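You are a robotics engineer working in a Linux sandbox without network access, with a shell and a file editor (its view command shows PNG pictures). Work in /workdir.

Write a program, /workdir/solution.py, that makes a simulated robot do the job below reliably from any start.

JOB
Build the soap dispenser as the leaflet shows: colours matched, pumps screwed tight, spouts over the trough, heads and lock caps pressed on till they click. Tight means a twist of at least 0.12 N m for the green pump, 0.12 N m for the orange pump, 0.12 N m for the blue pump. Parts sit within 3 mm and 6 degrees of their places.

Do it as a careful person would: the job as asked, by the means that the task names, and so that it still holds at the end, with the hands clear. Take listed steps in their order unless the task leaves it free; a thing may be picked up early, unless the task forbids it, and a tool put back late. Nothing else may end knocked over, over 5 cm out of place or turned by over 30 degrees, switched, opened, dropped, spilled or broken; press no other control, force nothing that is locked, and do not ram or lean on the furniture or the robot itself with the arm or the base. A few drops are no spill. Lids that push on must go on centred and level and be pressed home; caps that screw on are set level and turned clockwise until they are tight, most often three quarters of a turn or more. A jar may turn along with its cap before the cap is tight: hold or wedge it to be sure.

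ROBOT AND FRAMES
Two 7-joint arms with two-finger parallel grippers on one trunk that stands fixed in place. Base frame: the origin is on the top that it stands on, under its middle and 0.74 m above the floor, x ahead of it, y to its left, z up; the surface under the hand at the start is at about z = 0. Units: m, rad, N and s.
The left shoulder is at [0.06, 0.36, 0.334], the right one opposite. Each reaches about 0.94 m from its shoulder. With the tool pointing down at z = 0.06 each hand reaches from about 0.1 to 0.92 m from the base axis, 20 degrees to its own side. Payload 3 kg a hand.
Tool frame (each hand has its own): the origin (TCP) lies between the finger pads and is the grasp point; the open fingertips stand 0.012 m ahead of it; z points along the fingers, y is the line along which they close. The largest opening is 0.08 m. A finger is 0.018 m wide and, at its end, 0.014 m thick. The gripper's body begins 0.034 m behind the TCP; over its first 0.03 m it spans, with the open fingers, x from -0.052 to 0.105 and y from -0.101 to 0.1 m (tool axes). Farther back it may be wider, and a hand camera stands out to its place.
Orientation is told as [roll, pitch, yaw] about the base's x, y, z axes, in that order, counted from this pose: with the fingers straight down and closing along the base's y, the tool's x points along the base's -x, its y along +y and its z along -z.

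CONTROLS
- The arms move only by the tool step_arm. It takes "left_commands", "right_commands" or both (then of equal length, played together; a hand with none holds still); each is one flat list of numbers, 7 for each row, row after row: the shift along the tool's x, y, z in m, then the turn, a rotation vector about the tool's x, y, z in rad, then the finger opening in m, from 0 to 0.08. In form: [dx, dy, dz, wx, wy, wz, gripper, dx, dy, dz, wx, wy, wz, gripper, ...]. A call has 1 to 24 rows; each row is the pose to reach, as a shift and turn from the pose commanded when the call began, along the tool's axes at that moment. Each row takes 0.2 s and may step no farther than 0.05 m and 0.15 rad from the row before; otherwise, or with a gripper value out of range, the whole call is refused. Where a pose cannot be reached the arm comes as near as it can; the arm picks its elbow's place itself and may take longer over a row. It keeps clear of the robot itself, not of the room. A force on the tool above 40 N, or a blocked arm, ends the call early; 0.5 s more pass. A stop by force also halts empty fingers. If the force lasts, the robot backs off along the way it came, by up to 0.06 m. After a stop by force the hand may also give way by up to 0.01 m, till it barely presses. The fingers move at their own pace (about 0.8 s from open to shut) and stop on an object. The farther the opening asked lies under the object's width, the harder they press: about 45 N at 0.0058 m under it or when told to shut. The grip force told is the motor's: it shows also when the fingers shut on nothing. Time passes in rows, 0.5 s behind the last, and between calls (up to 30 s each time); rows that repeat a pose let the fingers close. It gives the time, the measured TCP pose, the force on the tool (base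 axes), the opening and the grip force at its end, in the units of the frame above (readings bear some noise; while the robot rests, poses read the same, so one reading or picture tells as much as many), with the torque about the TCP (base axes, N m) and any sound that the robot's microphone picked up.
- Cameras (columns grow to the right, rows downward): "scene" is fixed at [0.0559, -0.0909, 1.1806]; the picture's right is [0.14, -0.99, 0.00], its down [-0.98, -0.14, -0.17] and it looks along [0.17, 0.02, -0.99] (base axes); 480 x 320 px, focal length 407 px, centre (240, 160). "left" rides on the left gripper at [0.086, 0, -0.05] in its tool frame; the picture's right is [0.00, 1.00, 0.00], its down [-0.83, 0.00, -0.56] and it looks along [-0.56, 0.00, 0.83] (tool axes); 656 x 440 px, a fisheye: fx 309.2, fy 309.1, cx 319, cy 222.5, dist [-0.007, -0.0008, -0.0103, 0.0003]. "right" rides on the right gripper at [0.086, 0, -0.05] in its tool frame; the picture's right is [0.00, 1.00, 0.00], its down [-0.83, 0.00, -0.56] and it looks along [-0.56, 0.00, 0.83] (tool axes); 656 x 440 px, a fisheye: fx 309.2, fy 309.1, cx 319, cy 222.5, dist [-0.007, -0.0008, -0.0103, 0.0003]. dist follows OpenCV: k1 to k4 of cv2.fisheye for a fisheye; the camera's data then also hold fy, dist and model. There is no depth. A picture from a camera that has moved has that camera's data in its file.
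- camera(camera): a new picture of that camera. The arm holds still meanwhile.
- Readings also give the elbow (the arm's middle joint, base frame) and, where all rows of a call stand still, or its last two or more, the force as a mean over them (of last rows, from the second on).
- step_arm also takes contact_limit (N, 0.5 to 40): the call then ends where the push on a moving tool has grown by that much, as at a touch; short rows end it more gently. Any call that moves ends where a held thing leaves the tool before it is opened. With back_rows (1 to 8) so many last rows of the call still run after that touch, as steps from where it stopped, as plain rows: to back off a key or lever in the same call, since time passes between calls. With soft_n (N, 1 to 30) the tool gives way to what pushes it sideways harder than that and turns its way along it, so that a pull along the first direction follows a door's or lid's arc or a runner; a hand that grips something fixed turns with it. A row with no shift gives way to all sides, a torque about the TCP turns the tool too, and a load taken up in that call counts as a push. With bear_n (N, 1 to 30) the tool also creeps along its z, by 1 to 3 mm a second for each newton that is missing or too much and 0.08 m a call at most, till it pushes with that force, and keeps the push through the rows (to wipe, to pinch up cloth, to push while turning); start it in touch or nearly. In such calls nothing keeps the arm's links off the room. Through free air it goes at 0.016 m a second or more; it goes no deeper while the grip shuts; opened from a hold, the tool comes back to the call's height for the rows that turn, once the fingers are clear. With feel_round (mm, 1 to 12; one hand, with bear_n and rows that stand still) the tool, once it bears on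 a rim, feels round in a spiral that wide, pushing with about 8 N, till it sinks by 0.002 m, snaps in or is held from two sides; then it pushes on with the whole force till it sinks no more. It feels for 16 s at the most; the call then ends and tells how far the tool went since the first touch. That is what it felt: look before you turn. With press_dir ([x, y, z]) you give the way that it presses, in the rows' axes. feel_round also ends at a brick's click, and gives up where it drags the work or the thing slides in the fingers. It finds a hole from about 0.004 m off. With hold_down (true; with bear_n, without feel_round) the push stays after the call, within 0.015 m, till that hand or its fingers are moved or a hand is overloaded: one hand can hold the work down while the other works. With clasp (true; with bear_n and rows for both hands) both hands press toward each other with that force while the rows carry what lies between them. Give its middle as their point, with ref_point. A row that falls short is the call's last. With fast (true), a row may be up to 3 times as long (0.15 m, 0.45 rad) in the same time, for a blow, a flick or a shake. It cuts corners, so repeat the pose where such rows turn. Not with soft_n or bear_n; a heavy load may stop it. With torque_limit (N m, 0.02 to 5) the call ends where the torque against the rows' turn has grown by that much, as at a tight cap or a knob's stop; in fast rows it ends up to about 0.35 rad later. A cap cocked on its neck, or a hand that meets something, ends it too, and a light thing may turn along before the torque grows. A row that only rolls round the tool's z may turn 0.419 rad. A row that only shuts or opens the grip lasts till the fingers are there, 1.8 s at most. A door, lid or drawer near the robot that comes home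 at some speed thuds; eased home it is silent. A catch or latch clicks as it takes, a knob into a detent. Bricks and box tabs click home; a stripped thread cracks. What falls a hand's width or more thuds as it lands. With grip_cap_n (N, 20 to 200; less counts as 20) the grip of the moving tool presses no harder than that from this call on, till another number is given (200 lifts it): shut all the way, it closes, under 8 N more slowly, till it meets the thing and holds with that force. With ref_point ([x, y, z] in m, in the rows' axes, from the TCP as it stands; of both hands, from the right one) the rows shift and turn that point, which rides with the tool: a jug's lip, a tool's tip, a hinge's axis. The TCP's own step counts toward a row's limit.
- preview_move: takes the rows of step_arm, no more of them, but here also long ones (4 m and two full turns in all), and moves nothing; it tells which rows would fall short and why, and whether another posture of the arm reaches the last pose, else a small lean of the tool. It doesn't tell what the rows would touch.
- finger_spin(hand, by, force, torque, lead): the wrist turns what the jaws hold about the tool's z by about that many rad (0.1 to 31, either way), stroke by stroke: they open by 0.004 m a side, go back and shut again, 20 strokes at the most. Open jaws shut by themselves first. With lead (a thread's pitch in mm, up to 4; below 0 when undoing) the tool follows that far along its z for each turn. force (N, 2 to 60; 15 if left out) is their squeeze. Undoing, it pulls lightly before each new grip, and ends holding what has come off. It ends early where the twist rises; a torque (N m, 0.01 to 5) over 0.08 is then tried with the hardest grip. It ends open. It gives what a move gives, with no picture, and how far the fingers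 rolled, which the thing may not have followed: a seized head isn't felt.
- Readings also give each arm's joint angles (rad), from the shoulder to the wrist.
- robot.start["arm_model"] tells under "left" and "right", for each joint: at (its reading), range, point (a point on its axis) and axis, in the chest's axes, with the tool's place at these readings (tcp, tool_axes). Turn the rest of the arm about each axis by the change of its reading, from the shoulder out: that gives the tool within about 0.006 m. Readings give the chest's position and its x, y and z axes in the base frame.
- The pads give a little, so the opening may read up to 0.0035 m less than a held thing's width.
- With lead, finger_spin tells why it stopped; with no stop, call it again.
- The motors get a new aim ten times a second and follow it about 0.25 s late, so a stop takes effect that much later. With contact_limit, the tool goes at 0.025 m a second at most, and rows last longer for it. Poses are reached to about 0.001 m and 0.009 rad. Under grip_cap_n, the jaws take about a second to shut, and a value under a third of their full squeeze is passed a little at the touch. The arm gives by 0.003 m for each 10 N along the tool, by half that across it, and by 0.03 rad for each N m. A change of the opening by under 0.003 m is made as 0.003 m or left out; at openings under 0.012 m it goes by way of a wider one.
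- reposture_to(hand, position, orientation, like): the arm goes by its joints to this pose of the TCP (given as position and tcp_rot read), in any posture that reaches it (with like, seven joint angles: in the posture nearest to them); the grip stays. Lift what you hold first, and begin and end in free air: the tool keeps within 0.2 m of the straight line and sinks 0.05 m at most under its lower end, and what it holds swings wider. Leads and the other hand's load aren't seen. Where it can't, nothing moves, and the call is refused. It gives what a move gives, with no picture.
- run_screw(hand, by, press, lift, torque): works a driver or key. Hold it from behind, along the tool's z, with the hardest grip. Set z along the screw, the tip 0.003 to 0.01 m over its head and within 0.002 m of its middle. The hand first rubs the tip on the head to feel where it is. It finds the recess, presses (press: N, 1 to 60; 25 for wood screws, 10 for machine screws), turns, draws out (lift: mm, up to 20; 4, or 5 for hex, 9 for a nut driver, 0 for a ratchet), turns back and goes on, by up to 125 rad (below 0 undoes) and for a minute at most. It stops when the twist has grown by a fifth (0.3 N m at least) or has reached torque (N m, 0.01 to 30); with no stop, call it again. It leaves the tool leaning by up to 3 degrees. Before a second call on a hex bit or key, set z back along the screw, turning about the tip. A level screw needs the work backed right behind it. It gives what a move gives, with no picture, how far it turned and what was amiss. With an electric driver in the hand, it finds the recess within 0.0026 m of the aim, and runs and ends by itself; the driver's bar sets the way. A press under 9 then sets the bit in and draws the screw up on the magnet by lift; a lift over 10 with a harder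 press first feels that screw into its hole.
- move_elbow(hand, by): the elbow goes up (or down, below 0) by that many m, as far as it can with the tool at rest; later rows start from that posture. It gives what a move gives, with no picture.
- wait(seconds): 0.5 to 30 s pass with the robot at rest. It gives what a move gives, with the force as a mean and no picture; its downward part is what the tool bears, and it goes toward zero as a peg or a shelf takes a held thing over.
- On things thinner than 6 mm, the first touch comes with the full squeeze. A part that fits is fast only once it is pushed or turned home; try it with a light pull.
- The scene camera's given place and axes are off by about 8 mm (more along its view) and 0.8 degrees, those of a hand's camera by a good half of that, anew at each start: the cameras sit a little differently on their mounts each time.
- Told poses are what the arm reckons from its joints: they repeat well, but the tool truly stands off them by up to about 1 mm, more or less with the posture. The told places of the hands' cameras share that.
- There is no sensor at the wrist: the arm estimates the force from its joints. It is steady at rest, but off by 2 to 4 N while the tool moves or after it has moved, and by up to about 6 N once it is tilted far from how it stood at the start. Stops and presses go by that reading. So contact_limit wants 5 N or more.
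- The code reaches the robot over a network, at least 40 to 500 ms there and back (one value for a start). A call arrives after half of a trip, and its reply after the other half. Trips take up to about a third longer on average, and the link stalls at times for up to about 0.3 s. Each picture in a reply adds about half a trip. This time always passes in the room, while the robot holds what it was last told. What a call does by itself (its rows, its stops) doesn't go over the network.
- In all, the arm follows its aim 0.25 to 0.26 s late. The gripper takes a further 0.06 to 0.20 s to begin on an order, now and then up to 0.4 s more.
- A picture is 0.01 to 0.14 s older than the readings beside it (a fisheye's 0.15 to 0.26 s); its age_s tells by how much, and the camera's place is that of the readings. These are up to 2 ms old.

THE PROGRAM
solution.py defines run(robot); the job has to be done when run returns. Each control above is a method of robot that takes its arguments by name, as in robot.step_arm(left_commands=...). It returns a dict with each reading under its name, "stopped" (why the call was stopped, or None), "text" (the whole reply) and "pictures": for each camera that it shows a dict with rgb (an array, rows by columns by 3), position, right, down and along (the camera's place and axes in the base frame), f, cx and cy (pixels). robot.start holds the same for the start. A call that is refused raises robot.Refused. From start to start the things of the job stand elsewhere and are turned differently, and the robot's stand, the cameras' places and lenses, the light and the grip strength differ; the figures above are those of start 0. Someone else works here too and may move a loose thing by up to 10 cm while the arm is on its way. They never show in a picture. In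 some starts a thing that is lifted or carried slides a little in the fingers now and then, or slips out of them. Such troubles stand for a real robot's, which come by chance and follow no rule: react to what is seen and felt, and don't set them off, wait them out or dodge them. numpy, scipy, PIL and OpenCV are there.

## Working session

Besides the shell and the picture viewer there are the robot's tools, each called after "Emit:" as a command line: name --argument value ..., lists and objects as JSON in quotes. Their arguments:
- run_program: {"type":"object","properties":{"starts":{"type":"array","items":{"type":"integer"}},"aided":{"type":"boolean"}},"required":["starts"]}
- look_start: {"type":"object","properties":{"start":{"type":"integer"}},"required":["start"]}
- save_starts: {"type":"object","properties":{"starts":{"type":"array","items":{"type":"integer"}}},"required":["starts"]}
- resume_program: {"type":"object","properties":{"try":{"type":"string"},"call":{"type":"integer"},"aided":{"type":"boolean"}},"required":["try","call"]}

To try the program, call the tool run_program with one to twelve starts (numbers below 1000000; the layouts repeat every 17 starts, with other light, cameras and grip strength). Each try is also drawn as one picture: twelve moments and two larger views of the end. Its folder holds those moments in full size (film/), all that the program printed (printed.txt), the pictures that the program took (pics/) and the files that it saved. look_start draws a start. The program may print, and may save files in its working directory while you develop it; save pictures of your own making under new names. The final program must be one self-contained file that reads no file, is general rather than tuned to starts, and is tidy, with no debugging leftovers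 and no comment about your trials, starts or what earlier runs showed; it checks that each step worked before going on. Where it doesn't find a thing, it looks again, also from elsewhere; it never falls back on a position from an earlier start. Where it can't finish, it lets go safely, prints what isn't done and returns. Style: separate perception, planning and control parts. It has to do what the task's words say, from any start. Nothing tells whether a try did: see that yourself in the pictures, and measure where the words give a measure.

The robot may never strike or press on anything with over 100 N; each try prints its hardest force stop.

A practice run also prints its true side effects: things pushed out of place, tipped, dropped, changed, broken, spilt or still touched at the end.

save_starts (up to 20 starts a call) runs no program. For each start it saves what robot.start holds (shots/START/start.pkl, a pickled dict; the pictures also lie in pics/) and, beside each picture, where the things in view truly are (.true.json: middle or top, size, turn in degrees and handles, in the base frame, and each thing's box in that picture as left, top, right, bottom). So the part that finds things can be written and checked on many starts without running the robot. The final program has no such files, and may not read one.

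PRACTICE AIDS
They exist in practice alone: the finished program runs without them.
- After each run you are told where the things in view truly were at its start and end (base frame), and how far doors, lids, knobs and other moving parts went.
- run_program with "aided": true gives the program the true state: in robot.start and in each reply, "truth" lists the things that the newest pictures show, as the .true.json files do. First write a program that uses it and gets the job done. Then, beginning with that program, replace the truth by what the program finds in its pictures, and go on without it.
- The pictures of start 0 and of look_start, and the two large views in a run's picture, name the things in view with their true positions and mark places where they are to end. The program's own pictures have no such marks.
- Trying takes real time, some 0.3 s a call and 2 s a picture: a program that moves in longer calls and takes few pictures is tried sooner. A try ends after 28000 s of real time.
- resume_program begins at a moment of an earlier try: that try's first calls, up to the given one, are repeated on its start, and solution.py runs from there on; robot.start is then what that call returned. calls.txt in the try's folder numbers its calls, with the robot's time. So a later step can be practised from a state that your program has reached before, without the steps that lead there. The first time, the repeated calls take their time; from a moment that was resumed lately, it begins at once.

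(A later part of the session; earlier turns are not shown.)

```bash
cd /workdir && cat src/e_view.py src/f_find.py
```

```text
# ======================================================================================
# Perception: pictures and the fit of shapes to their edges
# ======================================================================================

# Logarithms of red and of blue over green, counted from those of the table top.
TINTS = {"table": (0, 0), "green": (-0.22, -0.35), "orange": (0.52, -0.66), "blue": (-0.34, 0.4),
         "wood": (0.26, -0.16), "grey": (0.11, 0.09)}
CLASSES = [*TINTS, "glare", "known"]


def likeness(tints, name):
    """From 0 to 1: how much nearer the tints lie to the named one than to any other."""
    away = {key: np.hypot(tints[..., 0] - red, tints[..., 1] - blue) for key, (red, blue) in TINTS.items()}
    own = away.pop(name)
    other = np.min(list(away.values()), 0)
    return np.clip(0.5 + (other - own) / (other + own), 0, 1)


@dataclass
class Camera:
    """What is learnt about a hand camera: its pose in the tool's frame and the tint in which it shows the table."""
    mount: np.ndarray
    table_tint: np.ndarray


class View:
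    """One picture of a hand camera, with the state of the robot and the boxes round its load at that moment."""

    def __init__(self, picture, tool, opening, camera, balls, load=None):
        self.size = np.array(picture["rgb"].shape[1::-1])
        self.focal = np.array([picture["f"], picture.get("fy", picture["f"])])
        self.centre = np.array([picture["cx"], picture["cy"]])
        self.distortion = picture["dist"]
        self.tool, self.camera, self.balls = tool, camera, balls
        self.hand = Boxes.joined([fingers(opening).grown(1.5 * MM), PALM[:1]])
        self.loaded_hand = Boxes.joined([self.hand, load.grown(MM)]) if load else self.hand
        rgb = picture["rgb"].astype(np.float32) + 4
        self.image = cv2.GaussianBlur(16 * np.sqrt(rgb), (0, 0), 0.6)
        logs = np.log(cv2.GaussianBlur(rgb, (0, 0), 0.8))
        self.raw_tint = logs[..., ::2] - logs[..., 1:2]
        usual = cv2.medianBlur(cv2.cvtColor(picture["rgb"], cv2.COLOR_RGB2GRAY), 71)
        usual = np.log(np.maximum(usual, np.percentile(usual, 75), dtype=np.float32) + 4)
        self.glare = np.clip((logs[..., 1] - usual - 0.15) / 0.15, 0, 1)

    @property
    def pose(self):
        return self.tool @ self.camera.mount

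    def likeness(self, pixels, name):
        """From 0 to 1: how well the pixels agree with a colour. Glare washes out any colour."""
        return np.maximum(likeness(sample(self.raw_tint, pixels) - self.camera.table_tint, name), 0.6 * sample(self.glare, pixels))

    def pixels(self, rays):
        """Where directions in the camera's frame lie in the fisheye picture."""
        radius = np.hypot(rays[..., 0], rays[..., 1]) + 1e-12
        angle = np.arctan2(radius, rays[..., 2])
        bent = angle * np.polyval([*self.distortion[::-1], 1], np.minimum(angle, 1.3) ** 2)
        return rays[..., :2] * (bent / radius)[..., None] * self.focal + self.centre

    def project(self, points):
        return self.pixels(apply(inverse(self.pose), points))

    def within(self, pixels, border=4):
        return ((np.linalg.norm(pixels - self.centre, axis=-1) < 1.03 * self.focal[0] - border)
                & np.all((pixels > border) & (pixels < self.size - 1 - border), -1))

    def hidden(self, points, scenery=(), of_load=False):
        """Which points lie behind the robot or behind one of the things."""
        eye = self.pose[:3, 3]
        rays, depth = unit(points - eye), np.linalg.norm(points - eye, axis=1)
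        near, far, _ = (self.hand if of_load else self.loaded_hand).at(self.tool).depths(eye, rays)
        hidden = np.any((near < far) & (near > 0) & (near < depth), 0)
        centres, radii = self.balls[:, :3] - eye, self.balls[:, 3]
        along = rays @ centres.T
        hidden |= np.any((along > radii) & (along < depth[:, None]) & (np.sum(centres ** 2, 1) - along ** 2 < radii ** 2), 1)
        for thing in scenery:
            near, far, _ = thing.kind.shape.outline.at(thing.pose).depths(eye, rays)
            crossing = np.flatnonzero((near[0] < np.minimum(far[0], depth)) & ~hidden)
            if len(crossing):
                local = inverse(thing.pose)
                first = thing.kind.shape.cast(apply(local, eye), rays[crossing] @ local[:3, :3].T)[0]
                hidden[crossing] = first < depth[crossing] - 1.5 * MM
        return hidden

    def clear(self):
        """Mask of the pixels that show the room and not the robot or the rim of the lens."""
        pixels = 4.0 * np.stack(np.meshgrid(*map(np.arange, self.size // 4)), -1) + 1.5
        bent = (pixels - self.centre) / self.focal
        angle = np.linalg.norm(bent, axis=-1, keepdims=True)
        rays = np.concatenate([unit(bent) * np.sin(angle), np.cos(angle)], -1)
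        clear = self.within(pixels) & ~self.hidden(apply(self.pose, 3 * rays.reshape(-1, 3))).reshape(pixels.shape[:2])
        return cv2.resize(ndimage.binary_erosion(clear).astype(np.float32), tuple(self.size))

    def classes(self):
        """Each clear pixel's share in each of the tints, from 0 to 255."""
        tints = self.raw_tint - self.camera.table_tint
        shares = {name: likeness(tints, name) for name in TINTS}
        shares["glare"] = shares["table"] * self.glare
        shares["table"] -= shares["glare"]
        shares["known"] = np.zeros_like(self.glare)
        shares = np.stack([shares[name] for name in CLASSES], -1)
        return (255 * self.clear[..., None] * shares / shares.sum(-1, keepdims=True)).astype(np.uint8)


def sample(image, pixels):
    flat = pixels.reshape(-1, 2).astype(np.float32)
    rows = np.resize(flat, (len(flat) // 1024 + 1, 1024, 2))
    values = cv2.remap(image, rows, None, cv2.INTER_LINEAR).reshape((-1,) + image.shape[2:])
    return values[:len(flat)].reshape(pixels.shape[:-1] + image.shape[2:])


class EdgeScan:
    """The picture's contrast across each visible edge point of a thing, over a range of pixels to both sides."""

    STEP = 0.5
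    FAINT = 1.5

    def __init__(self, thing, place, view, scenery, reach):
        self.view = view
        shape, pixel = thing.kind.shape, 1 / view.focal[0]
        to_camera = inverse(view.pose) @ place
        eye = inverse(to_camera)[:3, 3]
        points, tangents = shape.edges(eye)
        depth, rays = np.linalg.norm(points - eye, axis=1), unit(points - eye)
        across = np.cross(rays, tangents)
        shown = (np.linalg.norm(across, axis=1) > 0.25) & view.within(view.pixels(apply(to_camera, points)))
        across = unit(across)
        depths, upward, coloured = np.swapaxes([shape.cast(eye, rays + side * pixel * across) for side in (1, -1)], 0, 1)
        outline = np.isinf(depths).any(0)
        beyond = np.minimum(depths, 9) - depth
        slant = 2 * MM + 0.012 * np.sqrt(depth)
        shown &= (beyond.min(0) > -slant) & (np.abs(beyond).min(0) < slant)
        shown &= (upward[0] != upward[1]) | (coloured[0] != coloured[1]) | (np.abs(beyond[0] - beyond[1]) > slant)
        for side in (-1, 1):
            beside = points[shown] + side * 2 * pixel * (across * depth[:, None])[shown]
            shown[shown] = ~view.hidden(apply(place, beside), scenery, thing.in_hand)
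        brighter = np.where(upward[0] != upward[1], upward[0] - upward[1], np.sign(beyond[1] - beyond[0]) * upward[0])
        brighter = (brighter * thing.kind.matte * ~outline * coloured.all(0))[shown, None]

        self.points = apply(place, points[shown])
        self.pull = (across / (depth * pixel)[:, None])[shown] @ place[:3, :3].T
        steps = np.arange(-math.ceil(reach) - 3, math.ceil(reach) + 3.1, self.STEP)
        self.offsets = steps[4:-4]
        rays, across = (vectors[shown] @ to_camera[:3, :3].T for vectors in (rays, across))
        lines = rays[:, None] + pixel * steps[:, None] * across[:, None]
        along = pixel * np.cross(across, rays)[:, None]
        profile = np.mean([sample(view.image, view.pixels(lines + shift * along)) for shift in (-1.5, 0, 1.5)], 0)
        slope = profile[:, 5:-3] - profile[:, 3:-5]
        self.contrast = np.where(brighter != 0, np.maximum(0, slope.sum(2) * brighter / math.sqrt(3)),
                                 np.linalg.norm(slope, axis=2))
        self.trust = np.ones_like(self.contrast)
        if thing.colour:
            alike = view.likeness(view.pixels(lines), thing.colour)
            for seen, wanted in zip((alike[:, 8:], alike[:, :-8]), coloured[:, shown, None]):
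                self.trust *= np.where(wanted, 0.05 + 0.95 * seen, 1 - 0.8 * seen)

    def jacobian(self, pivot):
        """Pixels that each edge point moves across its edge for a small shift and turn in the pivot's frame."""
        points, pull = apply(inverse(pivot), self.points), self.pull @ pivot[:3, :3]
        return np.c_[pull, np.cross(points, pull)]

    def score(self, moves, blur):
        """Contrast under the edges for each column of moves."""
        soft = self.trust * np.sqrt(np.maximum(self.contrast - self.FAINT, 0))
        soft = ndimage.gaussian_filter1d(soft, blur / self.STEP, axis=1)
        index = np.clip(np.round((moves - self.offsets[0]) / self.STEP).astype(int), 0, len(self.offsets) - 1)
        return np.take_along_axis(soft, index, 1).sum(0)

    def peaks(self, expected, window):
        """Offset of the likeliest edge near the expected one at each point, and its weight."""
        before, here, after = self.contrast[:, :-2], self.contrast[:, 1:-1], self.contrast[:, 2:]
        nearness = np.exp(-0.5 * ((self.offsets[1:-1] - expected[:, None]) / window) ** 2)
        merit = (here >= after) & (here > before) & (here > self.FAINT)
        merit = merit * np.minimum(here, 15 + 0.2 * here) * nearness * self.trust[:, 1:-1]
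        best, each = merit.argmax(1), np.arange(len(merit))
        a, b, c = before[each, best], here[each, best], after[each, best]
        offset = self.offsets[1 + best] + 0.5 * self.STEP * (a - c) / np.minimum(a - 2 * b + c, -1e-6)
        return offset, np.minimum(b / 8, 1) * self.trust[each, 1 + best] * (merit[each, best] > 0)


@dataclass
class Fit:
    pose: np.ndarray
    support: float   # share of the visible edge points that lie on an edge of the pictures
    count: int       # number of visible edge points

    @property
    def weight(self):
        """The support, less where it rests on few points."""
        return self.support * self.count / (self.count + 70)


def settle(scans, jacobian, move, drift, window):
    """Robust least squares for the move (in units of its spread) that lays the edges on those of the pictures."""
    cuts = np.cumsum([len(scan.points) for scan in scans])[:-1]
    found = [scan.peaks(expected, window) for scan, expected in zip(scans, np.split(jacobian @ move, cuts))]
    offsets, strength = (np.concatenate(column) for column in zip(*found))
    for _ in range(6):
        weights = strength / (1 + ((offsets - jacobian @ move) / (0.15 + 0.25 * window)) ** 2)
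        weighted = jacobian.T * weights
        move = np.linalg.solve(weighted @ jacobian + np.eye(len(move)), weighted @ offsets - drift)
    return move, (strength > 0.15) & (np.abs(offsets - jacobian @ move) < 0.9)


def search(scans, jacobians, reach):
    """The move (in units of its spread) with the most contrast under the edges: at random, then axis by axis."""
    def best_of(moves, blur):
        scores = sum(scan.score(jacobian @ moves, max(0.7, blur)) for scan, jacobian in zip(scans, jacobians))
        return moves[:, np.argmax(scores - 0.15 * np.sum(moves ** 2, 0))]

    trials = np.c_[np.zeros(6), np.random.default_rng(0).normal(size=(6, 1200))]
    move = best_of(trials, reach / 15)
    move = best_of(move[:, None] + 0.3 * trials, reach / 40)
    for axis in (0, 1, 2, 3, 4, 5) * 2:
        moves = np.tile(move[:, None], 122)
        moves[axis, 1:] = np.linspace(-3, 3, 121)
        move = best_of(moves, 0.7)
    return move


def support_of(agreed, pulls):
    """The share of edge points that agree, where those that fix the thing lengthwise count as much as those across."""
    weights = unit(pulls)[:, :2] ** 2
    shares = (agreed @ weights + 3 * agreed.mean()) / (weights.sum(0) + 3)
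    return float(np.sqrt(shares.prod()))


def scan_group(thing, place, riders, views, scenery, reach):
    """Edge scans of a thing at the place and of the things that ride on it."""
    group = [replace(thing, pose=place)] + [replace(rider, pose=place @ inverse(thing.pose) @ rider.pose) for rider in riders]
    return [EdgeScan(member, member.pose, view, [other for other in [*scenery, *group] if other is not member], reach)
            for member in group for view in views]


def fit(thing, guess, views, play, scenery=(), pivot=None, riders=()):
    """Pose of a thing near the guess that best explains the views. The play is told in the pivot's frame."""
    pivot = guess if pivot is None else pivot
    drift, place = np.zeros(6), guess
    for stage, window in enumerate((2.0, 1.6, 1.1)):
        scans = scan_group(thing, place, riders, views, scenery, 4)
        jacobians = [scan.jacobian(pivot) * play for scan in scans]
        jacobian, move = np.vstack(jacobians), np.zeros(6)
        if len(jacobian) < 12:
            return Fit(guess, 0.0, 0)
        reach = min(60, 2.8 * np.linalg.norm(jacobian, axis=1).max())
        if stage == 0 and reach > 4:
            scans = scan_group(thing, place, riders, views, scenery, reach)
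            move = search(scans, jacobians, reach)
        move, agreed = settle(scans, jacobian, move, drift, window)
        drift += move
        place = pivot @ pose(*np.split(drift * play, 2)) @ inverse(pivot) @ guess
    return Fit(place, support_of(agreed, np.vstack([scan.pull for scan in scans]) @ pivot[:3, :3]), len(agreed))


def calibrate(thing, guess, views, scenery):
    """The true mount of the views' camera, found together with the pose of a thing that they all show."""
    camera = views[0].camera
    play = np.r_[spread(6, 6, 1.5, 0.3, 0.3, 2), spread(5, 5, 10, 0.7, 0.7, 0.7)]
    told, drift, place = camera.mount, np.zeros(12), guess
    alone = [fit(thing, guess, [view], spread(6, 6, 7, 0.7, 0.7, 1.5), scenery) for view in views]
    for stage, window in enumerate((3.0, 2.2, 1.6, 1.1, 1.1)):
        scans = [EdgeScan(thing, place, view, scenery, 30 if stage == 0 else 5) for view in views]
        jacobians = [np.c_[scan.jacobian(guess), -scan.jacobian(scan.view.pose)] * play for scan in scans]
        jacobian, move = np.vstack(jacobians), np.zeros(12)
        if stage == 0:
            steps = [inverse(guess) @ found.pose for found in alone]
            seen = np.concatenate([scan.jacobian(guess) @ np.r_[step[:3, 3], turn_of(step)] for scan, step in zip(scans, steps)])
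            for _ in range(8):
                weighted = jacobian.T / (1 + (seen - jacobian @ move) ** 2)
                move = np.linalg.solve(weighted @ jacobian + np.eye(12), weighted @ seen)
        move, agreed = settle(scans, jacobian, move, drift, window)
< truncated lines 273-397 >
...s]

    def shows(self, thing, place):
        """The share of the thing's tint along its middle line, were it at the place."""
        low, high = thing.kind.shape.outline.bounds()
        points = apply(place, np.linspace((0.8 * low[0, 0], 0, 0), (0.8 * high[0, 0], 0, 0), 12))
        layer = self.layer(place[2, 3] + thing.kind.level * MM)[thing.tint]
        return ndimage.map_coordinates(layer, ((points[:, :2] - self.cells[0, 0]) / self.CELL).T, order=1).mean()

    def nearest(self, place, count=4):
        """The views that show a place best."""
        point = apply(place, [(0, 0, 0.01)])
        views = [view for view in self.views if view.within(view.project(point))[0] and not view.hidden(point, self.known)[0]]
        return sorted(views, key=lambda view: distance(view.pose, place))[:count] or self.views[:1]

    def fit(self, thing, place, shift=3):
        return fit_resting(thing, place, self.nearest(place), shift, self.known, self.seated if thing.kind is STAND else ())

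    def find(self, thing):
        """The likeliest fit of the thing anywhere in the survey, or None."""
        matches = [match for rest in thing.kind.rests for match in self.matches(thing, rest, 5)]
        belief, best = 0.0, None
        for score, place in sorted(matches, key=lambda match: -match[0]):
            for twin in thing.kind.twins if 0.5 * math.sqrt(score) > belief else ():
                found = self.fit(thing, upright(place) @ planar(yaw=twin) @ inverse(upright(place)) @ place)
                if math.sqrt(score) * found.weight ** 2 > belief:
                    belief, best = math.sqrt(score) * found.weight ** 2, found
        return best

    def tumbled(self, thing):
        """The pose, turned any way, with the most of the thing's tint in it and the least beside it. Bred from random poses."""
        layers = [self.layer(height) for height in np.arange(0, CLUTTER + 0.03, self.LAYER)]
        volume = np.dstack([(layer[thing.tint] - layer["table"]) / (1 + layer["known"]) for layer in layers])
        origin, voxel = np.r_[self.cells[0, 0], 0], np.array([self.CELL, self.CELL, self.LAYER])
        middle = thing.kind.shape.outline.poses[0]
        edges = apply(inverse(middle), RANDOM.permutation(thing.kind.shape.points)[:70])
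        outward = np.sign(edges) * (np.abs(edges) > thing.kind.shape.outline.halves - 3 * MM)
        body = np.vstack([edges - 1.5 * MM * outward, edges + 6 * MM * outward])
        weights = np.r_[np.ones(len(edges)), -0.6 * outward.any(1)] / len(edges)
        odds = np.maximum(volume, 0.001).ravel().astype(float) ** 4
        centres = origin + voxel * np.transpose(np.unravel_index(RANDOM.choice(len(odds), 12000, p=odds / odds.sum()), volume.shape))
        turns = (Rotation.from_rotvec(RANDOM.uniform(-math.pi, math.pi, (12000, 1)) * (0, 0, 1))
                 * Rotation.from_rotvec(RANDOM.normal(size=(12000, 3)) * RANDOM.uniform(0, 1, (12000, 1)) * (1.6, 0.6, 0)))
        for step in MM * np.array([8, 6, 5, 4, 3, 2, 1.5, 1, 0.7, 0]):
            points = centres[:, None] + body @ turns.as_matrix().swapaxes(1, 2)
            fill = ndimage.map_coordinates(volume, ((points - origin) / voxel).T, order=1, mode="nearest").T @ weights
            lowest = points[:, :len(edges), 2].min(1)
            parents = np.repeat(np.argsort(np.maximum(-50 * lowest, np.minimum(5 * lowest, 0.1)) - fill)[:150], 30)
            steps = step * RANDOM.normal(size=(len(parents), 6)) * RANDOM.uniform(0, 1, (len(parents), 1))
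            centres = centres[parents] + steps[:, :3]
            turns = turns[parents] * Rotation.from_rotvec(steps[:, 3:] / levers(thing))
        return pose(centres[0], turns[0].as_rotvec()) @ inverse(middle)


def upright(place):
    return planar(*place[:3, 3], yaw_of(place))


def levers(thing):
    """How far the thing reaches out from each of its three axes."""
    halves = thing.kind.shape.outline.halves[0]
    return np.maximum(np.roll(halves, 1), np.roll(halves, 2))


def turned_over(thing, place, turn):
    """The pose turned about the thing's middle."""
    middle = thing.kind.shape.outline.poses[0]
    return place @ middle @ pose(turn=turn) @ inverse(middle)


def lettering(place, views, scenery):
    """How much whiter a plate at the place is where its lettering belongs than where it would be upside down."""
    total = 0.0
    for view in views:
        face = math.copysign(2 * MM, apply(inverse(place), view.pose[:3, 3])[1])
        rows = [apply(place, np.linspace((-0.016, face, z), (0.016, face, z), 24)) for z in (0.0107, 0.0217)]
        tints = [sample(view.raw_tint, view.project(row)) - view.camera.table_tint - TINTS["grey"] for row in rows]
        shown = ~view.hidden(rows[0], scenery) & ~view.hidden(rows[1], scenery)
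        total += np.sum((np.linalg.norm(tints[0], axis=1) - np.linalg.norm(tints[1], axis=1))[shown])
    return total


def right_way_up(thing, place, views, scenery):
    """The pose itself, or for a fallen plate its twin if the lettering says so."""
    if thing.kind is PLATE and tilt_of(place) > 0.2 and lettering(place, views, scenery) < 0:
        return turned_over(thing, place, (0, math.pi, 0))
    return place


def fit_resting(thing, place, views, shift, scenery, riders=()):
    """Fit of a thing that may be off by that many millimetres. Its height and tilt are known, unless it lies askew."""
    turns = np.degrees(shift * MM / levers(thing)) + 0.2
    if thing.askew:
        return fit(thing, place, views, spread(shift, shift, shift, *turns), scenery, place @ thing.kind.shape.outline.poses[0])
    yaw = 0 if thing.kind.turns == ROUND else turns.min()
    found = fit(thing, place, views, spread(shift, shift, 0.5, 0, 0, yaw), scenery, upright(place), riders)
    return replace(found, pose=raised(found.pose, place[2, 3] - found.pose[2, 3]))


def survey_of(world, views):
    """A survey of the table without the robot and the leaflet."""
    survey = Survey(views, world.table[0] + 0.025, world.table[1] - 0.025)
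    survey.erase(ROBOT_FEET, ["grey", "glare"])
    survey.seated = world.seated
    if world.leaflet.pose is not None:
        survey.erase(world.leaflet.hull.grown(np.array([15, 8, 3]) * MM), CLASSES[1:])
        survey.known.append(world.leaflet)
    return survey


def fit_leaflet(world, place, views):
    for shift in (10, 4):
        place = fit(world.leaflet, place, views, spread(shift, shift, 0.5, 0.3, 0.2, shift / 6), [], upright(place)).pose
    return place


def find_leaflet(world, views):
    """The leaflet leans at the back of the table and faces the robot."""
    matches = survey_of(world, views).matches(world.leaflet, LEAFLET.rests[0], 1, np.radians(np.arange(-160, -20, 2)))
    return fit_leaflet(world, matches[0][1], views) if matches else None


def find_fallen(world, survey, part):
    """Where a part lies that has fallen: anywhere in one of its usual ways, or askew near the place where it fell."""
    tumbled = survey.window(part.pose[:3, 3], 0.12 + levers(part).max()).tumbled(part)
    plain = survey.find(replace(part, askew=False))
    guesses = [turned_over(part, tumbled, (quarter * math.pi / 2, 0, 0)) for quarter in range(4)]
    guesses += [part.pose, world.goal(part)] + ([plain.pose] if plain else [])
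    found = max((survey.fit(part, guess, shift) for guess in guesses for shift in (2, 5)), key=lambda fitted: fitted.weight)
    for shift in (4, 3, 2, 1):
        found = max(found, survey.fit(part, found.pose, shift), key=lambda fitted: fitted.weight)
    if part.kind in (BAR, PLATE) and found.pose[2, 2] < -0.3:
        found.pose = turned_over(part, found.pose, (math.pi, 0, 0))
    if plain and plain.weight > found.weight - 0.07:
        found, part.askew = plain, False
    return found


def find_again(world, survey, thing):
    """Where a thing is now: at its last known place if the views bear that out, or else where it matches best."""
    if thing.askew:
        return find_fallen(world, survey, thing)
    if thing.kind is PLATE and world.holder.pose is not None:
        slot = max((world.holder.pose @ slot for slot in HOLDER_SLOTS), key=lambda slot: survey.shows(thing, slot))
        if survey.shows(thing, slot) > 0.3:
            return Fit(slot, 1.0, 0)
    if thing.kind is HOLDER and thing.pose is None:
        def plates_in(strip):
            return sum(survey.shows(plate, strip @ slot) for plate in world.of_kind(PLATE) for slot in HOLDER_SLOTS)

        strips = [place for _, place in survey.matches(thing, np.eye(4))]
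        return survey.fit(thing, max(strips, key=plates_in)) if strips else None
    options = [] if thing.pose is None else [survey.fit(thing, thing.pose)]
    if not options or options[0].support < thing.kind.sure + 0.1:
        options.append(survey.find(thing))
    return max(filter(None, options), key=lambda found: found.support, default=None)


def sits(world, part, place):
    """Whether a part at the place is in its seat, if not yet pressed or screwed home."""
    goal = raised(world.goal(part, place), part.kind.proud / 2)
    corners = part.kind.shape.outline.corners()[0]
    off = apply(place, corners) - apply(goal, corners)
    return math.hypot(*off.mean(0)[:2]) < 3 * MM and np.abs(off[:, 2]).max() < part.kind.proud / 2 + 2.8 * MM


def carrier_of(world, part):
    """The fixture on which a part rests, if any."""
    if world.stand.pose is not None and sits(world, part, part.pose):
        return world.stand
    carrier = {PLATE: world.holder, PUMP: world.rack, HEAD: world.board, BAR: world.cradle}.get(part.kind)
    if carrier and carrier.pose is not None and part.pose[2, 3] > 4 * MM:
        return carrier if carrier.kind.shape.outline.at(carrier.pose).gaps_to_points(part.pose[None, :3, 3]).min() < 5 * MM else None
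    return None


def locate(world, views):
    """Finds all that is not seated, big things first. Returns the things about which the views leave doubt."""
    if world.leaflet.pose is not None:
        world.leaflet.pose = fit_leaflet(world, world.leaflet.pose, views)
    survey, doubtful = survey_of(world, views), []
    things = [thing for kind in (STAND, BAR, BOTTLE, PUMP, TROUGH, RACK, HOLDER, BOARD, PLATE, HEAD, CAP)
              for thing in world.of_kind(kind) if not thing.seated and not thing.in_hand]
    for thing in sorted(things, key=lambda thing: thing.askew):
        found = find_again(world, survey, thing)
        if found is None or found.support < thing.kind.sure:
            doubtful.append(thing)
        if found:
            world.move(thing, right_way_up(thing, found.pose, survey.nearest(found.pose), survey.known))
            survey.know([thing] + survey.seated * (thing is world.stand))
    bar = world.part(BAR)
    if bar.loose and not bar.askew and bar.pose[2, 3] > 6 * MM:
        world.cradle.pose = planar(*bar.pose[:2, 3], 0, yaw_of(bar.pose))
    for part in world.parts:
        if part.loose:
            part.on = None if part in doubtful else carrier_of(world, part)
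            if part.seated:
                part.pose, part.askew = world.goal(part, part.pose), False
    return doubtful


def relocate_stand(world, views):
    """Finds the stand near its last known place. Tells whether the views leave no doubt."""
    survey = survey_of(world, views).window(world.stand.pose[:3, 3], 0.28)
    survey.know(world.besides(world.stand, world.leaflet, *world.seated))
    found = find_again(world, survey, world.stand)
    if found.support > STAND.sure + 0.1:
        world.move(world.stand, found.pose)
    return found.support > STAND.sure + 0.1


# ======================================================================================
# Perception: close looks while at work
# ======================================================================================

def confirm(world, thing, views, shift):
    """Corrects the pose of a thing that may be off by some millimetres. Tells whether the views show it there."""
    riders = world.seated if thing is world.stand else []
    found = fit_resting(thing, thing.pose, views, shift, world.besides(thing, *riders), riders)
    there = found.support > LIKELY and distance(found.pose, thing.pose) < 10 * MM
    if there:
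        world.move(thing, found.pose)
    return there


def sighted(world, thing, views):
    """Like confirm, for a thing that was last seen from afar."""
    return confirm(world, thing, views, 3) and confirm(world, thing, views, 1)


def fit_head(head, views, scenery):
    """A head rests level or nods on its spout. Gives its pose and whether it nods."""
    def fitted(rest, askew):
        place = planar(*head.pose[:2, 3], 0, yaw_of(head.pose)) @ rest
        for some, shift in ((views[:1], 3), (views[:1], 1), (views, 1)):
            found = fit_resting(replace(head, askew=askew), place, some, shift, scenery)
            place = found.pose
        return found

    level = max((fitted(rest, False) for rest in HEAD.rests if rest is not NODDING), key=lambda found: found.support)
    nodding = fitted(NODDING, True)
    return (nodding.pose, True) if nodding.support > level.support + 0.1 else (level.pose, False)


def examine(world, part, views):
    """Settles how a part lies that is about to be taken. Tells whether it is still there in the last of the views."""
    scenery = world.besides(part)
    if fit_resting(part, part.pose, views[-1:], 1, scenery).support < LIKELY / 2:
        return False
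    if part.kind is HEAD and tilt_of(part.pose) < 0.6:
        part.pose, part.askew = fit_head(part, views, scenery)
    part.pose = right_way_up(part, part.pose, views, scenery)
    return confirm(world, part, views, 1)


def fit_in_hand(world, part, held, view):
    """The part's pose in the tool's frame: about where it was, unless the view clearly shows that it has slid."""
    pivot = upright(view.tool @ planar(yaw=math.pi / 2)) @ planar(yaw=math.pi / 2)
    place, give, blur = view.tool @ held, spread(*part.kind.give), spread(0.5, 0.4, 0.4, 0.4, 0.6, 0.6)
    steady, slid = (fit(part, place, [view], play, world.things, pivot) for play in (blur, np.maximum(blur, give)))
    scan = EdgeScan(part, steady.pose, view, world.things, 2)
    moves = np.sum(scan.pull * (apply(slid.pose @ inverse(steady.pose), scan.points) - scan.points), 1)
    found = slid if slid.support > steady.support + 0.08 and np.sum(np.abs(moves) > 3) > 2 else steady
    move = inverse(pivot) @ found.pose @ inverse(place) @ pivot
    move = pose(*np.split(np.r_[move[:3, 3], turn_of(move)] * (give > 0), 2))
    return replace(found, pose=inverse(view.tool) @ pivot @ move @ inverse(pivot) @ place)


def fit_in_seat(world, part, view):
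    """The fit of a part that should be in its seat, or None if the view does not show it there."""
    tilts = np.degrees(1.5 * MM / levers(part))
    found = fit(part, raised(part.pose, part.kind.proud / 2), [view], spread(0.7, 0.7, 2.5, *tilts[:2], 0.3), world.besides(part))
    return found if found.support > LIKELY and sits(world, part, found.pose) else None
```

```bash
cd /workdir && sed -n 268,278p src/e_view.py && sed -n 1,122p src/f_find.py
```

```text
            seen = np.concatenate([scan.jacobian(guess) @ np.r_[step[:3, 3], turn_of(step)] for scan, step in zip(scans, steps)])
            for _ in range(8):
                weighted = jacobian.T / (1 + (seen - jacobian @ move) ** 2)
                move = np.linalg.solve(weighted @ jacobian + np.eye(12), weighted @ seen)
        move, agreed = settle(scans, jacobian, move, drift, window)
        drift += move
        steps = np.split(drift * play, 4)
        place = guess @ pose(*steps[:2])
        camera.mount = told @ pose(*steps[2:])
    mount, camera.mount = camera.mount, told
    return Fit(place, float(agreed.mean()), len(agreed)), mount
# ======================================================================================
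# Perception: finding things on the table
# ======================================================================================

LIKELY = 0.38   # support from which a thing counts as being where it was thought to be


def table_tint(views):
    """The commonest tint that the views show on the table in front of the robot."""
    points = np.stack(np.meshgrid(np.arange(0.1, 0.6, 0.004), np.arange(-0.45, 0.45, 0.004), [0.0]), -1).reshape(-1, 3)
    tints = np.vstack([sample(view.raw_tint, pixels)[sample(view.clear, pixels) > 0.99]
                       for view in views for pixels in [view.project(points)]])
    tint = np.median(tints, 0)
    for radius in (0.1, 0.06, 0.04, 0.03, 0.03):
        tint = tints[np.linalg.norm(tints - tint, axis=1) < radius].mean(0)
    return tint


def top_heights(kind, place, cells):
    """Height of a thing's top over each of the table's points; minus infinity beside the thing."""
    eye, local = np.r_[place[:2, 3], 50], inverse(place)
    rays = unit(np.c_[cells.reshape(-1, 2), np.zeros(cells.size // 2)] - eye)
    depths = kind.shape.cast(apply(local, eye), rays @ local[:3, :3].T)[0]
    return (eye[2] + depths * rays[:, 2]).reshape(cells.shape[:-1])


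class Survey:
    """What several views show of a part of the table, laid on level planes and seen from above."""

    CELL = 2.5 * MM
    LAYER = 3 * MM

    def __init__(self, views, low=(-0.15, -0.95), high=(0.85, 1.05)):
        self.views = views
        self.classes = [view.classes() for view in views]
        self.cells = np.stack(np.meshgrid(*(np.arange(a, b, self.CELL) for a, b in zip(low, high)), indexing="ij"), -1)
        self.layers = {}
        self.known = []
        self.seated = []

    def erase(self, boxes, tints):
        """Takes out of the views what is explained by boxes with these tints."""
        corners = boxes.grown(2 * MM).corners()
        for view, classes in zip(self.views, self.classes):
            mask = np.zeros(classes.shape[:2], np.uint8)
            for box in corners:
                if view.within(view.project(box), -60).any():
                    seams = view.project(np.linspace(box[:, None], box, 3).reshape(-1, 3))
                    cv2.fillConvexPoly(mask, cv2.convexHull(seams.round().astype(np.int32)), 1)
            mask = cv2.dilate(mask, np.ones((3, 3))) > 0
            erased = classes[mask] * np.isin(CLASSES, tints)
            classes[mask] -= erased
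            classes[mask, -1] += erased.sum(1, dtype=np.uint8)
        self.layers.clear()

    def window(self, point, reach):
        """The part of the survey that lies round a point."""
        window = copy.copy(self)
        steps = np.arange(-reach, reach, self.CELL)
        window.cells, window.layers = point[:2] + np.stack(np.meshgrid(steps, steps, indexing="ij"), -1), {}
        return window

    def know(self, things):
        for thing in things:
            self.erase(thing.hull, [thing.tint, "grey", "glare"] + ["wood"] * (thing.tint == "orange"))
            self.known.append(thing)

    def layer(self, height):
        """For each tint, the share of the views that show it at each point of the plane. Near views count more."""
        height = round(height / self.LAYER) * self.LAYER
        if height not in self.layers:
            points = np.dstack([self.cells, np.full(self.cells.shape[:2], height)]).astype(np.float32)
            shown = 0
            for view, classes in zip(self.views, self.classes):
                rays = apply(inverse(view.pose).astype(np.float32), points)
                pixels, weight = view.pixels(rays).astype(np.float32), np.sum(rays ** 2, -1, keepdims=True) ** -1.5
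                shown += weight / 255 * cv2.remap(classes, pixels, None, cv2.INTER_LINEAR)
            self.layers[height] = dict(zip(CLASSES, np.moveaxis(shown / (shown[..., :-1].sum(-1, keepdims=True) + 0.3), -1, 0)))
        return self.layers[height]

    def table(self):
        """Where the table ends: its least and its greatest x and y."""
        shown = self.layer(0)["table"] > 0.6
        xs, ys = self.cells[:, 0, 0], self.cells[0, :, 1]
        ends = []
        for places, shares, low in ((xs, shown[:, abs(ys) < 0.5].mean(1), 0), (ys, shown[(xs > 0.1) & (xs < 0.7)].mean(0), -0.4)):
            bare = places[shares < 0.08]
            ends.append((bare[bare < low].max(initial=places[0]), bare[bare > 0.45].min(initial=places[-1])))
        return np.transpose(ends)

    def matches(self, thing, rest, count=2, yaws=None):
        """The poses at which the footprint of the thing, resting so, best matches its tint; each with its score."""
        kind = thing.kind
        low, high = kind.shape.outline.at(rest).bounds()
        reach = math.hypot(*np.maximum(-low[0], high[0])[:2])
        half = math.ceil(reach / self.CELL) + 6
        steps = self.CELL * np.arange(-3 * half, 3 * half + 1) / 3
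        tops = top_heights(kind, rest, np.stack(np.meshgrid(steps, steps, indexing="ij"), -1))
        level = apply(rest, (0, 0, kind.level * MM))[2]
        inside = (tops > -MM) & (tops < level + 65 * MM)
        away = ndimage.distance_transform_edt(~inside) * self.CELL / 3
        around = (away > 2 * MM) & (away < 11 * MM) & np.isinf(tops)
        template = cv2.blur(9 * (inside / inside.sum() - around / around.sum()), (3, 3))

        layer = self.layer(level)
        evidence = np.maximum(layer[thing.tint] + 0.7 * layer["glare"] - layer["table"], 0)
        if yaws is None:
            period = 2 * math.pi / (1 if tilt_of(rest) else kind.turns)
            yaws = [0] if kind.turns == ROUND else np.arange(0, period, max(3 * MM / reach, 0.03))
        best, best_yaw = np.full(evidence.shape, -1.0, np.float32), np.zeros(evidence.shape)
        for yaw in yaws:
            turn = cv2.getRotationMatrix2D((3 * half, 3 * half), math.degrees(yaw), 1)
            scores = cv2.filter2D(evidence, -1, cv2.warpAffine(template, turn, template.shape)[::3, ::3],
                                  borderType=cv2.BORDER_CONSTANT)
            best_yaw[scores > best] = yaw
            best = np.maximum(best, scores)
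        peaks = np.argwhere((best == ndimage.maximum_filter(best, 9)) & (best > 0.08))
        peaks = sorted(map(tuple, peaks), key=lambda peak: -best[peak])[:count]
        return [(float(best[peak]), planar(*self.cells[peak], 0, best_yaw[peak]) @ rest) for peak in peaks]

    def shows(self, thing, place):
        """The share of the thing's tint along its middle line, were it at the place."""
```

```bash
cd /workdir && sed -n 1,290p src/g_plan.py
```

```text
# ======================================================================================
# Planning: free space, postures, paths and transfers
# ======================================================================================

# Balls that cover the arm: link, centre in the link's frame, radius (mm).
BALLS = np.array([
    (0, 0, 0, 25, 88), (0, 0, 0, 70, 88), (0, 0, 0, 140, 74), (1, 0, 0, -130, 65), (1, 0, -30, -60, 65),
    (1, 0, -70, 0, 64), (1, 0, 0, 0, 64), (2, 0, 0, 70, 64), (2, 0, -60, 35, 62), (2, 0, -120, 0, 62),
    (2, 0, -180, 0, 62), (3, 0, 0, -90, 60), (3, 40, 25, -45, 58), (3, 83, 55, 0, 58), (4, 0, 0, 0, 58),
    (4, 0, 0, 55, 58), (4, -40, 45, 25, 58), (4, -83, 95, 0, 60), (5, 0, 0, -230, 60), (5, 0, 40, -180, 50),
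    (5, 0, 75, -130, 38), (5, 0, 85, -75, 40), (5, 0, 80, 0, 54), (5, 0, 30, 0, 54), (6, 0, 0, 0, 54),
    (6, 45, 0, 0, 50), (6, 88, 35, 0, 50), (6, 88, -12, 0, 50), (7, 0, 0, 70, 48)])
BALL_LINKS, BALL_CENTRES, BALL_RADII = BALLS[:, 0], MM * BALLS[:, 1:4], MM * BALLS[:, 4]
TRUNK_BALLS, MOVING_BALLS, WRIST_BALLS, ARM_BALLS = slice(0, 10), slice(5, None), slice(20, None), slice(0, 21)

# The plates of the arms, and the foot and the pole of the scene camera.
ROBOT_FITTINGS = Boxes.spanning(
    [((-0.095, 0.08), (side * 0.265, side * 0.455), (0, 0.025)) for side in (-1, 1)]
    + [((-0.045, 0.045), (-0.045, 0.045), (0, 0.06)), ((-0.06, 0.035), (-0.035, 0.035), (0, 0.092)),
       ((-0.1, 0.076), (-0.028, 0.028), (0.09, 0.111)), ((-0.2, 0.022), (-0.028, 0.028), (0.1, 0.3)),
       ((-0.25, 0), (-0.035, 0.035), (0.3, 1.2))])
ROBOT_FEET = Boxes.joined([ROBOT_FITTINGS, Boxes.spanning([((-0.03, 0.13), (side * 0.285, side * 0.435), (0, 0.1)) for side in (-1, 1)])])

FINGER_GAP = 0.0008     # least room at work: for the fingers,
PALM_GAP = 0.0025       # for the rest of the hand,
LINK_GAP = 0.02         # and for the arm
SELF_GAP = 0.0145       # between the parts of one arm
OTHER_GAP = 0.03        # between the two arms
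TRAVEL_GAP = 0.025      # room wanted round the hand and its load on the way
JOINT_SLACK = 0.05
AGILITY = 0.035
PARK = np.array([0, -0.55, 0, -1.75, 0, 1.2, math.pi / 4])
PEER = np.array([0, -0.4, 0, -1.9, 0, 0.95, math.pi / 4])
DOWNWARD = 0.6          # pitch of the tool at which its camera looks straight down


def ball_centres(frames):
    links = frames[..., BALL_LINKS, :3, :]
    return (links[..., :3] @ BALL_CENTRES[:, :, None])[..., 0] + links[..., 3]


def ball_gap(centres, radii, other_centres, other_radii):
    apart = np.linalg.norm(centres[..., :, None, :] - other_centres[..., None, :, :], axis=-1)
    return (apart - radii[:, None] - other_radii).min((-1, -2))


def arm_balls(postures):
    """Centres and radii of the balls that cover both arms."""
    return np.vstack([np.c_[ball_centres(ARMS[hand].frames(postures[hand])), BALL_RADII] for hand in HANDS])


def walls(ahead, left):
    return Boxes.spanning([((ahead, 2), (-2, 2), (0, 2)), ((-2, 2), (left, 2), (0, 2))])


def blanket(height, beyond=-2):
    """A layer that stands for whatever may be on the table."""
    return Boxes.spanning([((beyond, 2), (-2, 2), (-1, height))])


class Space:
    """The free space of one arm among the given things, above the given height and beside the other arm."""

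    def __init__(self, world, hand, things, above=0.0, other_posture=PARK):
        self.arm = ARMS[hand]
        self.posture = world.postures[hand]
        frames = ARMS[OTHER[hand]].frames(other_posture)
        self.other_centres = ball_centres(frames)
        room = [blanket(above), ROBOT_FITTINGS, world.room, hand_boxes(WIDEST).at(frames[-1]).grown(0.01)]
        self.obstacles = Boxes.joined(room + [thing.hull for thing in things])

    def gap(self, boxes, tools, enough=TRAVEL_GAP):
        """Room round boxes that ride with the tool, at each of the tool's poses."""
        return boxes.at(np.asarray(tools)).gaps_to(self.obstacles, enough).min(-1)

    def lets_work(self, tools, opening):
        return self.gap(PALM, tools, 0.01).min() > PALM_GAP and self.gap(fingers(opening), tools, 0.003).min() > FINGER_GAP

    def arm_gap(self, frames, boxes):
        """Room to spare round the links, and between the parts of the robot."""
        centres = ball_centres(frames)
        moving, radii = centres[..., MOVING_BALLS, :], BALL_RADII[MOVING_BALLS]
        low, high = self.obstacles.bounds()
        cloud, margin = moving.reshape(-1, len(radii), 3), radii[:, None] + LINK_GAP + 0.03
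        within = (low[:, None] < cloud.max(0) + margin) & (high[:, None] > cloud.min(0) - margin)
        near = self.obstacles[within.all(2).any(1)]
        to_room = (near.gaps_to_points(moving).min(-1, initial=1) - radii).min(-1) - LINK_GAP
        hand = boxes.at(frames[..., -1, :, :])
        to_hand = (hand.gaps_to_points(centres[..., ARM_BALLS, :]).min(-1) - BALL_RADII[ARM_BALLS]).min(-1) - SELF_GAP
        to_trunk = ball_gap(centres[..., WRIST_BALLS, :], BALL_RADII[WRIST_BALLS], centres[..., TRUNK_BALLS, :], BALL_RADII[TRUNK_BALLS])
        other_radii = BALL_RADII + np.where(BALL_LINKS > 0, OTHER_GAP, SELF_GAP)
        to_other = np.minimum((hand.gaps_to_points(self.other_centres).min(-1) - other_radii).min(-1),
                              ball_gap(moving, radii, self.other_centres, other_radii))
        return np.minimum.reduce([to_room, to_hand, to_trunk - SELF_GAP, to_other])

    def strain(self, postures):
        """How awkward the postures are: near a joint's limit, stretched out, folded up or twisted."""
        slack = np.maximum(self.arm.slack(postures), 0.01)
        stretch, fold = np.maximum(postures[..., 3] + 1.5, 0), np.maximum(-2.8 - postures[..., 3], 0)
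        return 0.04 / slack + 1.2 * stretch ** 2 + 8 * fold + 0.08 * postures[..., 2] ** 2 + 0.08 * postures[..., 4] ** 2

    def course(self, tools, boxes=PALM, postures=None):
        """The easiest way for the arm to carry the tool through the poses: its cost and its posture at each."""
        tools = densely(tools)
        postures = self.arm.postures(tools[0]) if postures is None else postures
        postures = postures[self.arm.slack(postures) > JOINT_SLACK]
        postures = postures[np.argsort(self.strain(postures))]
        tracks = postures[::max(1, len(postures) // 40), None]
        for tool in tools[1:]:
            if len(tracks):
                postures, reached = self.arm.follow(tracks[:, -1], tool)
                good = reached & (self.arm.slack(postures) > JOINT_SLACK) & (postures[:, 3] < -0.55)
                good &= np.abs(postures - tracks[:, -1]).max(1) < 0.5
                tracks = np.concatenate([tracks, postures[:, None]], 1)[good]
        costs = self.strain(tracks).max(1) + 0.05 * np.abs(tracks[:, -1] - self.posture).max(1)
        best = None
        for first in range(0, len(tracks), 8):
            some = np.argsort(costs)[first:first + 8]
            if best and costs[some[0]] > best[0]:
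                break
            frames = self.arm.frames(tracks[some])
            for index, gap, agility in zip(some, self.arm_gap(frames, boxes).min(1), self.arm.agility(frames).min(1)):
                cost = costs[index] + 15 * max(0, 0.03 - gap) + 30 * max(0, 2 * AGILITY - agility)
                if gap > 0 and agility > AGILITY and (not best or cost < best[0]):
                    best = cost, tracks[index]
        return best

    def detours(self, goal):
        """Random postures through which a path may lead: beside the straight way, and with the tool near its ends."""
        ends = np.array([self.posture, goal])
        vias = ends[0] + RANDOM.uniform(-0.3, 1.3, (250, 1)).clip(0, 1) * (ends[1] - ends[0])
        vias += RANDOM.uniform(0, 1, (250, 1)) * (PARK - vias) * (0.3, 1, 0.5, 1, 0.5, 1, 0.1)
        vias += RANDOM.uniform(0, 0.4, (250, 1)) * RANDOM.normal(size=(250, 7))
        joint_steps = np.linalg.pinv(self.arm.jacobian(self.arm.frames(ends)), 0.03)[..., :3]
        near_ends = ends[:, None] + RANDOM.normal((0, 0, 0.05), 0.08, (2, 40, 3)) @ joint_steps.swapaxes(1, 2)
        vias = np.vstack([vias, *near_ends])
        return vias[self.arm.slack(vias) > 0.08]

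    def path(self, goal, boxes):
        """Postures that lead by straight joint moves from the present one to the goal, or None."""
        ends = self.arm.frames(np.array([self.posture, goal]))
        end_gaps = self.gap(boxes, ends[:, -1])
        end_gaps -= 0.3 * np.abs(end_gaps) + 0.001
        link_gap = min(0, self.arm_gap(ends, boxes).min() - 0.002)
        agility = min(AGILITY, 0.7 * self.arm.agility(ends).min())

        def free(postures):
            frames = self.arm.frames(postures)
            away = np.linalg.norm(frames[:, None, -1, :3, 3] - ends[:, -1, :3, 3], axis=2)
            wanted = np.minimum((end_gaps + 0.1 * away).min(1), TRAVEL_GAP - 0.001)
            return ((self.gap(boxes, frames[:, -1]) > wanted) & (self.arm_gap(frames, boxes) > link_gap)
                    & (self.arm.agility(frames) > agility))

        @functools.cache
        def linked(i, j):
            count = 2 + int(np.abs(nodes[i] - nodes[j]).sum() / 0.04)
            postures = np.linspace(nodes[i], nodes[j], count)
            return free(postures[count // 8::max(1, count // 4)]).all() and free(postures).all()

        nodes = np.array([self.posture, goal])
        if linked(0, 1):
            return [goal]
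        vias = self.detours(goal)
        nodes = np.vstack([nodes, vias[free(vias)]])
        lengths = np.linalg.norm(nodes[:, None] - nodes, axis=2) + 0.3
        for _ in range(700):
            total, before = csgraph.dijkstra(lengths, indices=0, return_predecessors=True)
            if np.isinf(total[1]):
                break
            route = [1]
            while route[0]:
                route.insert(0, before[route[0]])
            blocked = next((step for step in zip(route, route[1:]) if not linked(*sorted(step))), None)
            if blocked is None:
                return list(nodes[route[1:]])
            lengths[blocked] = lengths[blocked[::-1]] = 0
        return None


def densely(tools, step=0.02, turn=0.2):
    """The poses with more between them, on straight lines."""
    dense = [tools[0]]
    for a, b in zip(tools, tools[1:]):
        count = math.ceil(max(distance(a, b) / step, angle_between(a, b) / turn, 0.01))
        dense += between(a, b, np.arange(1, count + 1) / count)
    return dense


def hand_boxes(opening, part=None, held=None):
    """Boxes round the hand and round the part that it holds, in the tool's frame."""
    return Boxes.joined([PALM, fingers(opening)] + ([part.kind.shape.hull.at(held)] if part else []))


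@dataclass
class Load:
    """A part in a hand."""
    part: Thing
    grip: Grip
    held: np.ndarray        # the part's pose in the tool's frame
    origin: np.ndarray      # where it was taken from


@dataclass
class Visit:
    """How the hand comes to a part's place: the tool's poses from there outward, and the posture at the last."""
    place: np.ndarray
    tools: list
    posture: np.ndarray
    cost: float
    short: float = 0.0      # the part is let go that far over its place


@dataclass
class Transfer:
    """One carry of a part, to its seat or to a free spot of the table."""
    part: Thing
    hand: str
    grip: Grip
    take: Visit
    leave: Visit = None
    seats: bool = False

    @property
    def cost(self):
        return self.grip.cost + self.take.cost + (self.leave.cost if self.leave else 0)


def ways_out(tool, rise, boxes):
    """Ways from a working pose into free air, with their costs: straight up, on along the fingers, over the clutter."""
    clear = raised(tool, rise + 0.006)
    back = -tool[:3, 2]
    steps = ((0.04, 0), (0, 0.04), (0.07, 0), (0.1, 0), (0.14, 0), (0.02, 0))
    for index, (along, up) in enumerate(steps):
        bend = shifted(clear, along * back + (0, 0, up))
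        lacking = max(0, CLUTTER + TRAVEL_GAP - boxes.at(bend).bounds()[0][:, 2].min())
        for rest in sorted({lacking, lacking + 0.04, lacking / 2, 0}):
            yield 0.02 * index + 4 * abs(rest - lacking), [tool, clear, bend, raised(bend, rest)]


def visit(space, part, places, held, opening, rise):
    """The best visit to one of the places, for a part that lies at held in the tool's frame."""
    loaded = hand_boxes(opening, part, held)
    outer = Boxes.joined([loaded, fingers(WIDEST)])
    load = part.kind.shape.hull.at(held)
    working = np.array(places) @ inverse(held)
    palm_gaps, finger_gaps = space.gap(PALM, working, 0.015), space.gap(fingers(opening), working, 0.003)
    crowding = 25 * (0.015 - palm_gaps) + 100 * (0.003 - finger_gaps)
    fitting = np.flatnonzero((palm_gaps > PALM_GAP) & (finger_gaps > FINGER_GAP))
    reached = [(crowding[index] + course[0], index) for index in fitting for course in [space.course([working[index]], loaded)] if course]
    best = None
    for least, index in sorted(reached)[:6]:
        if best and least + 0.15 > best.cost:
            break
        costs, ways = zip(*ways_out(working[index], rise, outer))
        rooms = space.gap(outer, [way[-1] for way in ways])
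        costs = costs + 40 * (TRAVEL_GAP - rooms) + crowding[index]
        for cost, room, tools in sorted(zip(costs, rooms, ways), key=lambda option: option[0]):
            if best and cost > best.cost:
                break
            if room > 0.008 and space.lets_work(densely(tools, 0.01), opening):
                course = space.gap(load, densely(tools[1:], 0.01)[1:], 0.003).min() > 0.001 and space.course(tools, loaded)
                if course:
                    if not best or cost + course[0] < best.cost:
                        best = Visit(places[index], tools, course[1][-1], cost + course[0])
                    break
    return best


def spaces_among(world, things):
    return {hand: Space(world, hand, things) for hand in HANDS}


def taking(space, part, start, grip):
    """The best visit that takes the part at start with this grip, or None."""
    held = inverse(grip.tool)
    if (space.arm.hand, grip) in part.failed or PALM.gaps_to(part.kind.shape.hull.at(held), 0.01).min() < PALM_GAP:
        return None
    places = [place @ grip.tool @ planar(y=grip.drag) @ held for place in alike(part, start)]
    return visit(space, part, places, held, grip.open, part.kind.lift)


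def takes(spaces, part, start, grips):
    """The ways to take the part at start, the plainest grips first."""
    for grip, hand in itertools.product(sorted(grips, key=lambda grip: grip.cost), HANDS):
        take = taking(spaces[hand], part, start, grip)
        if take:
            yield Transfer(part, hand, grip, take)


def varied(grip, turn, rough):
```

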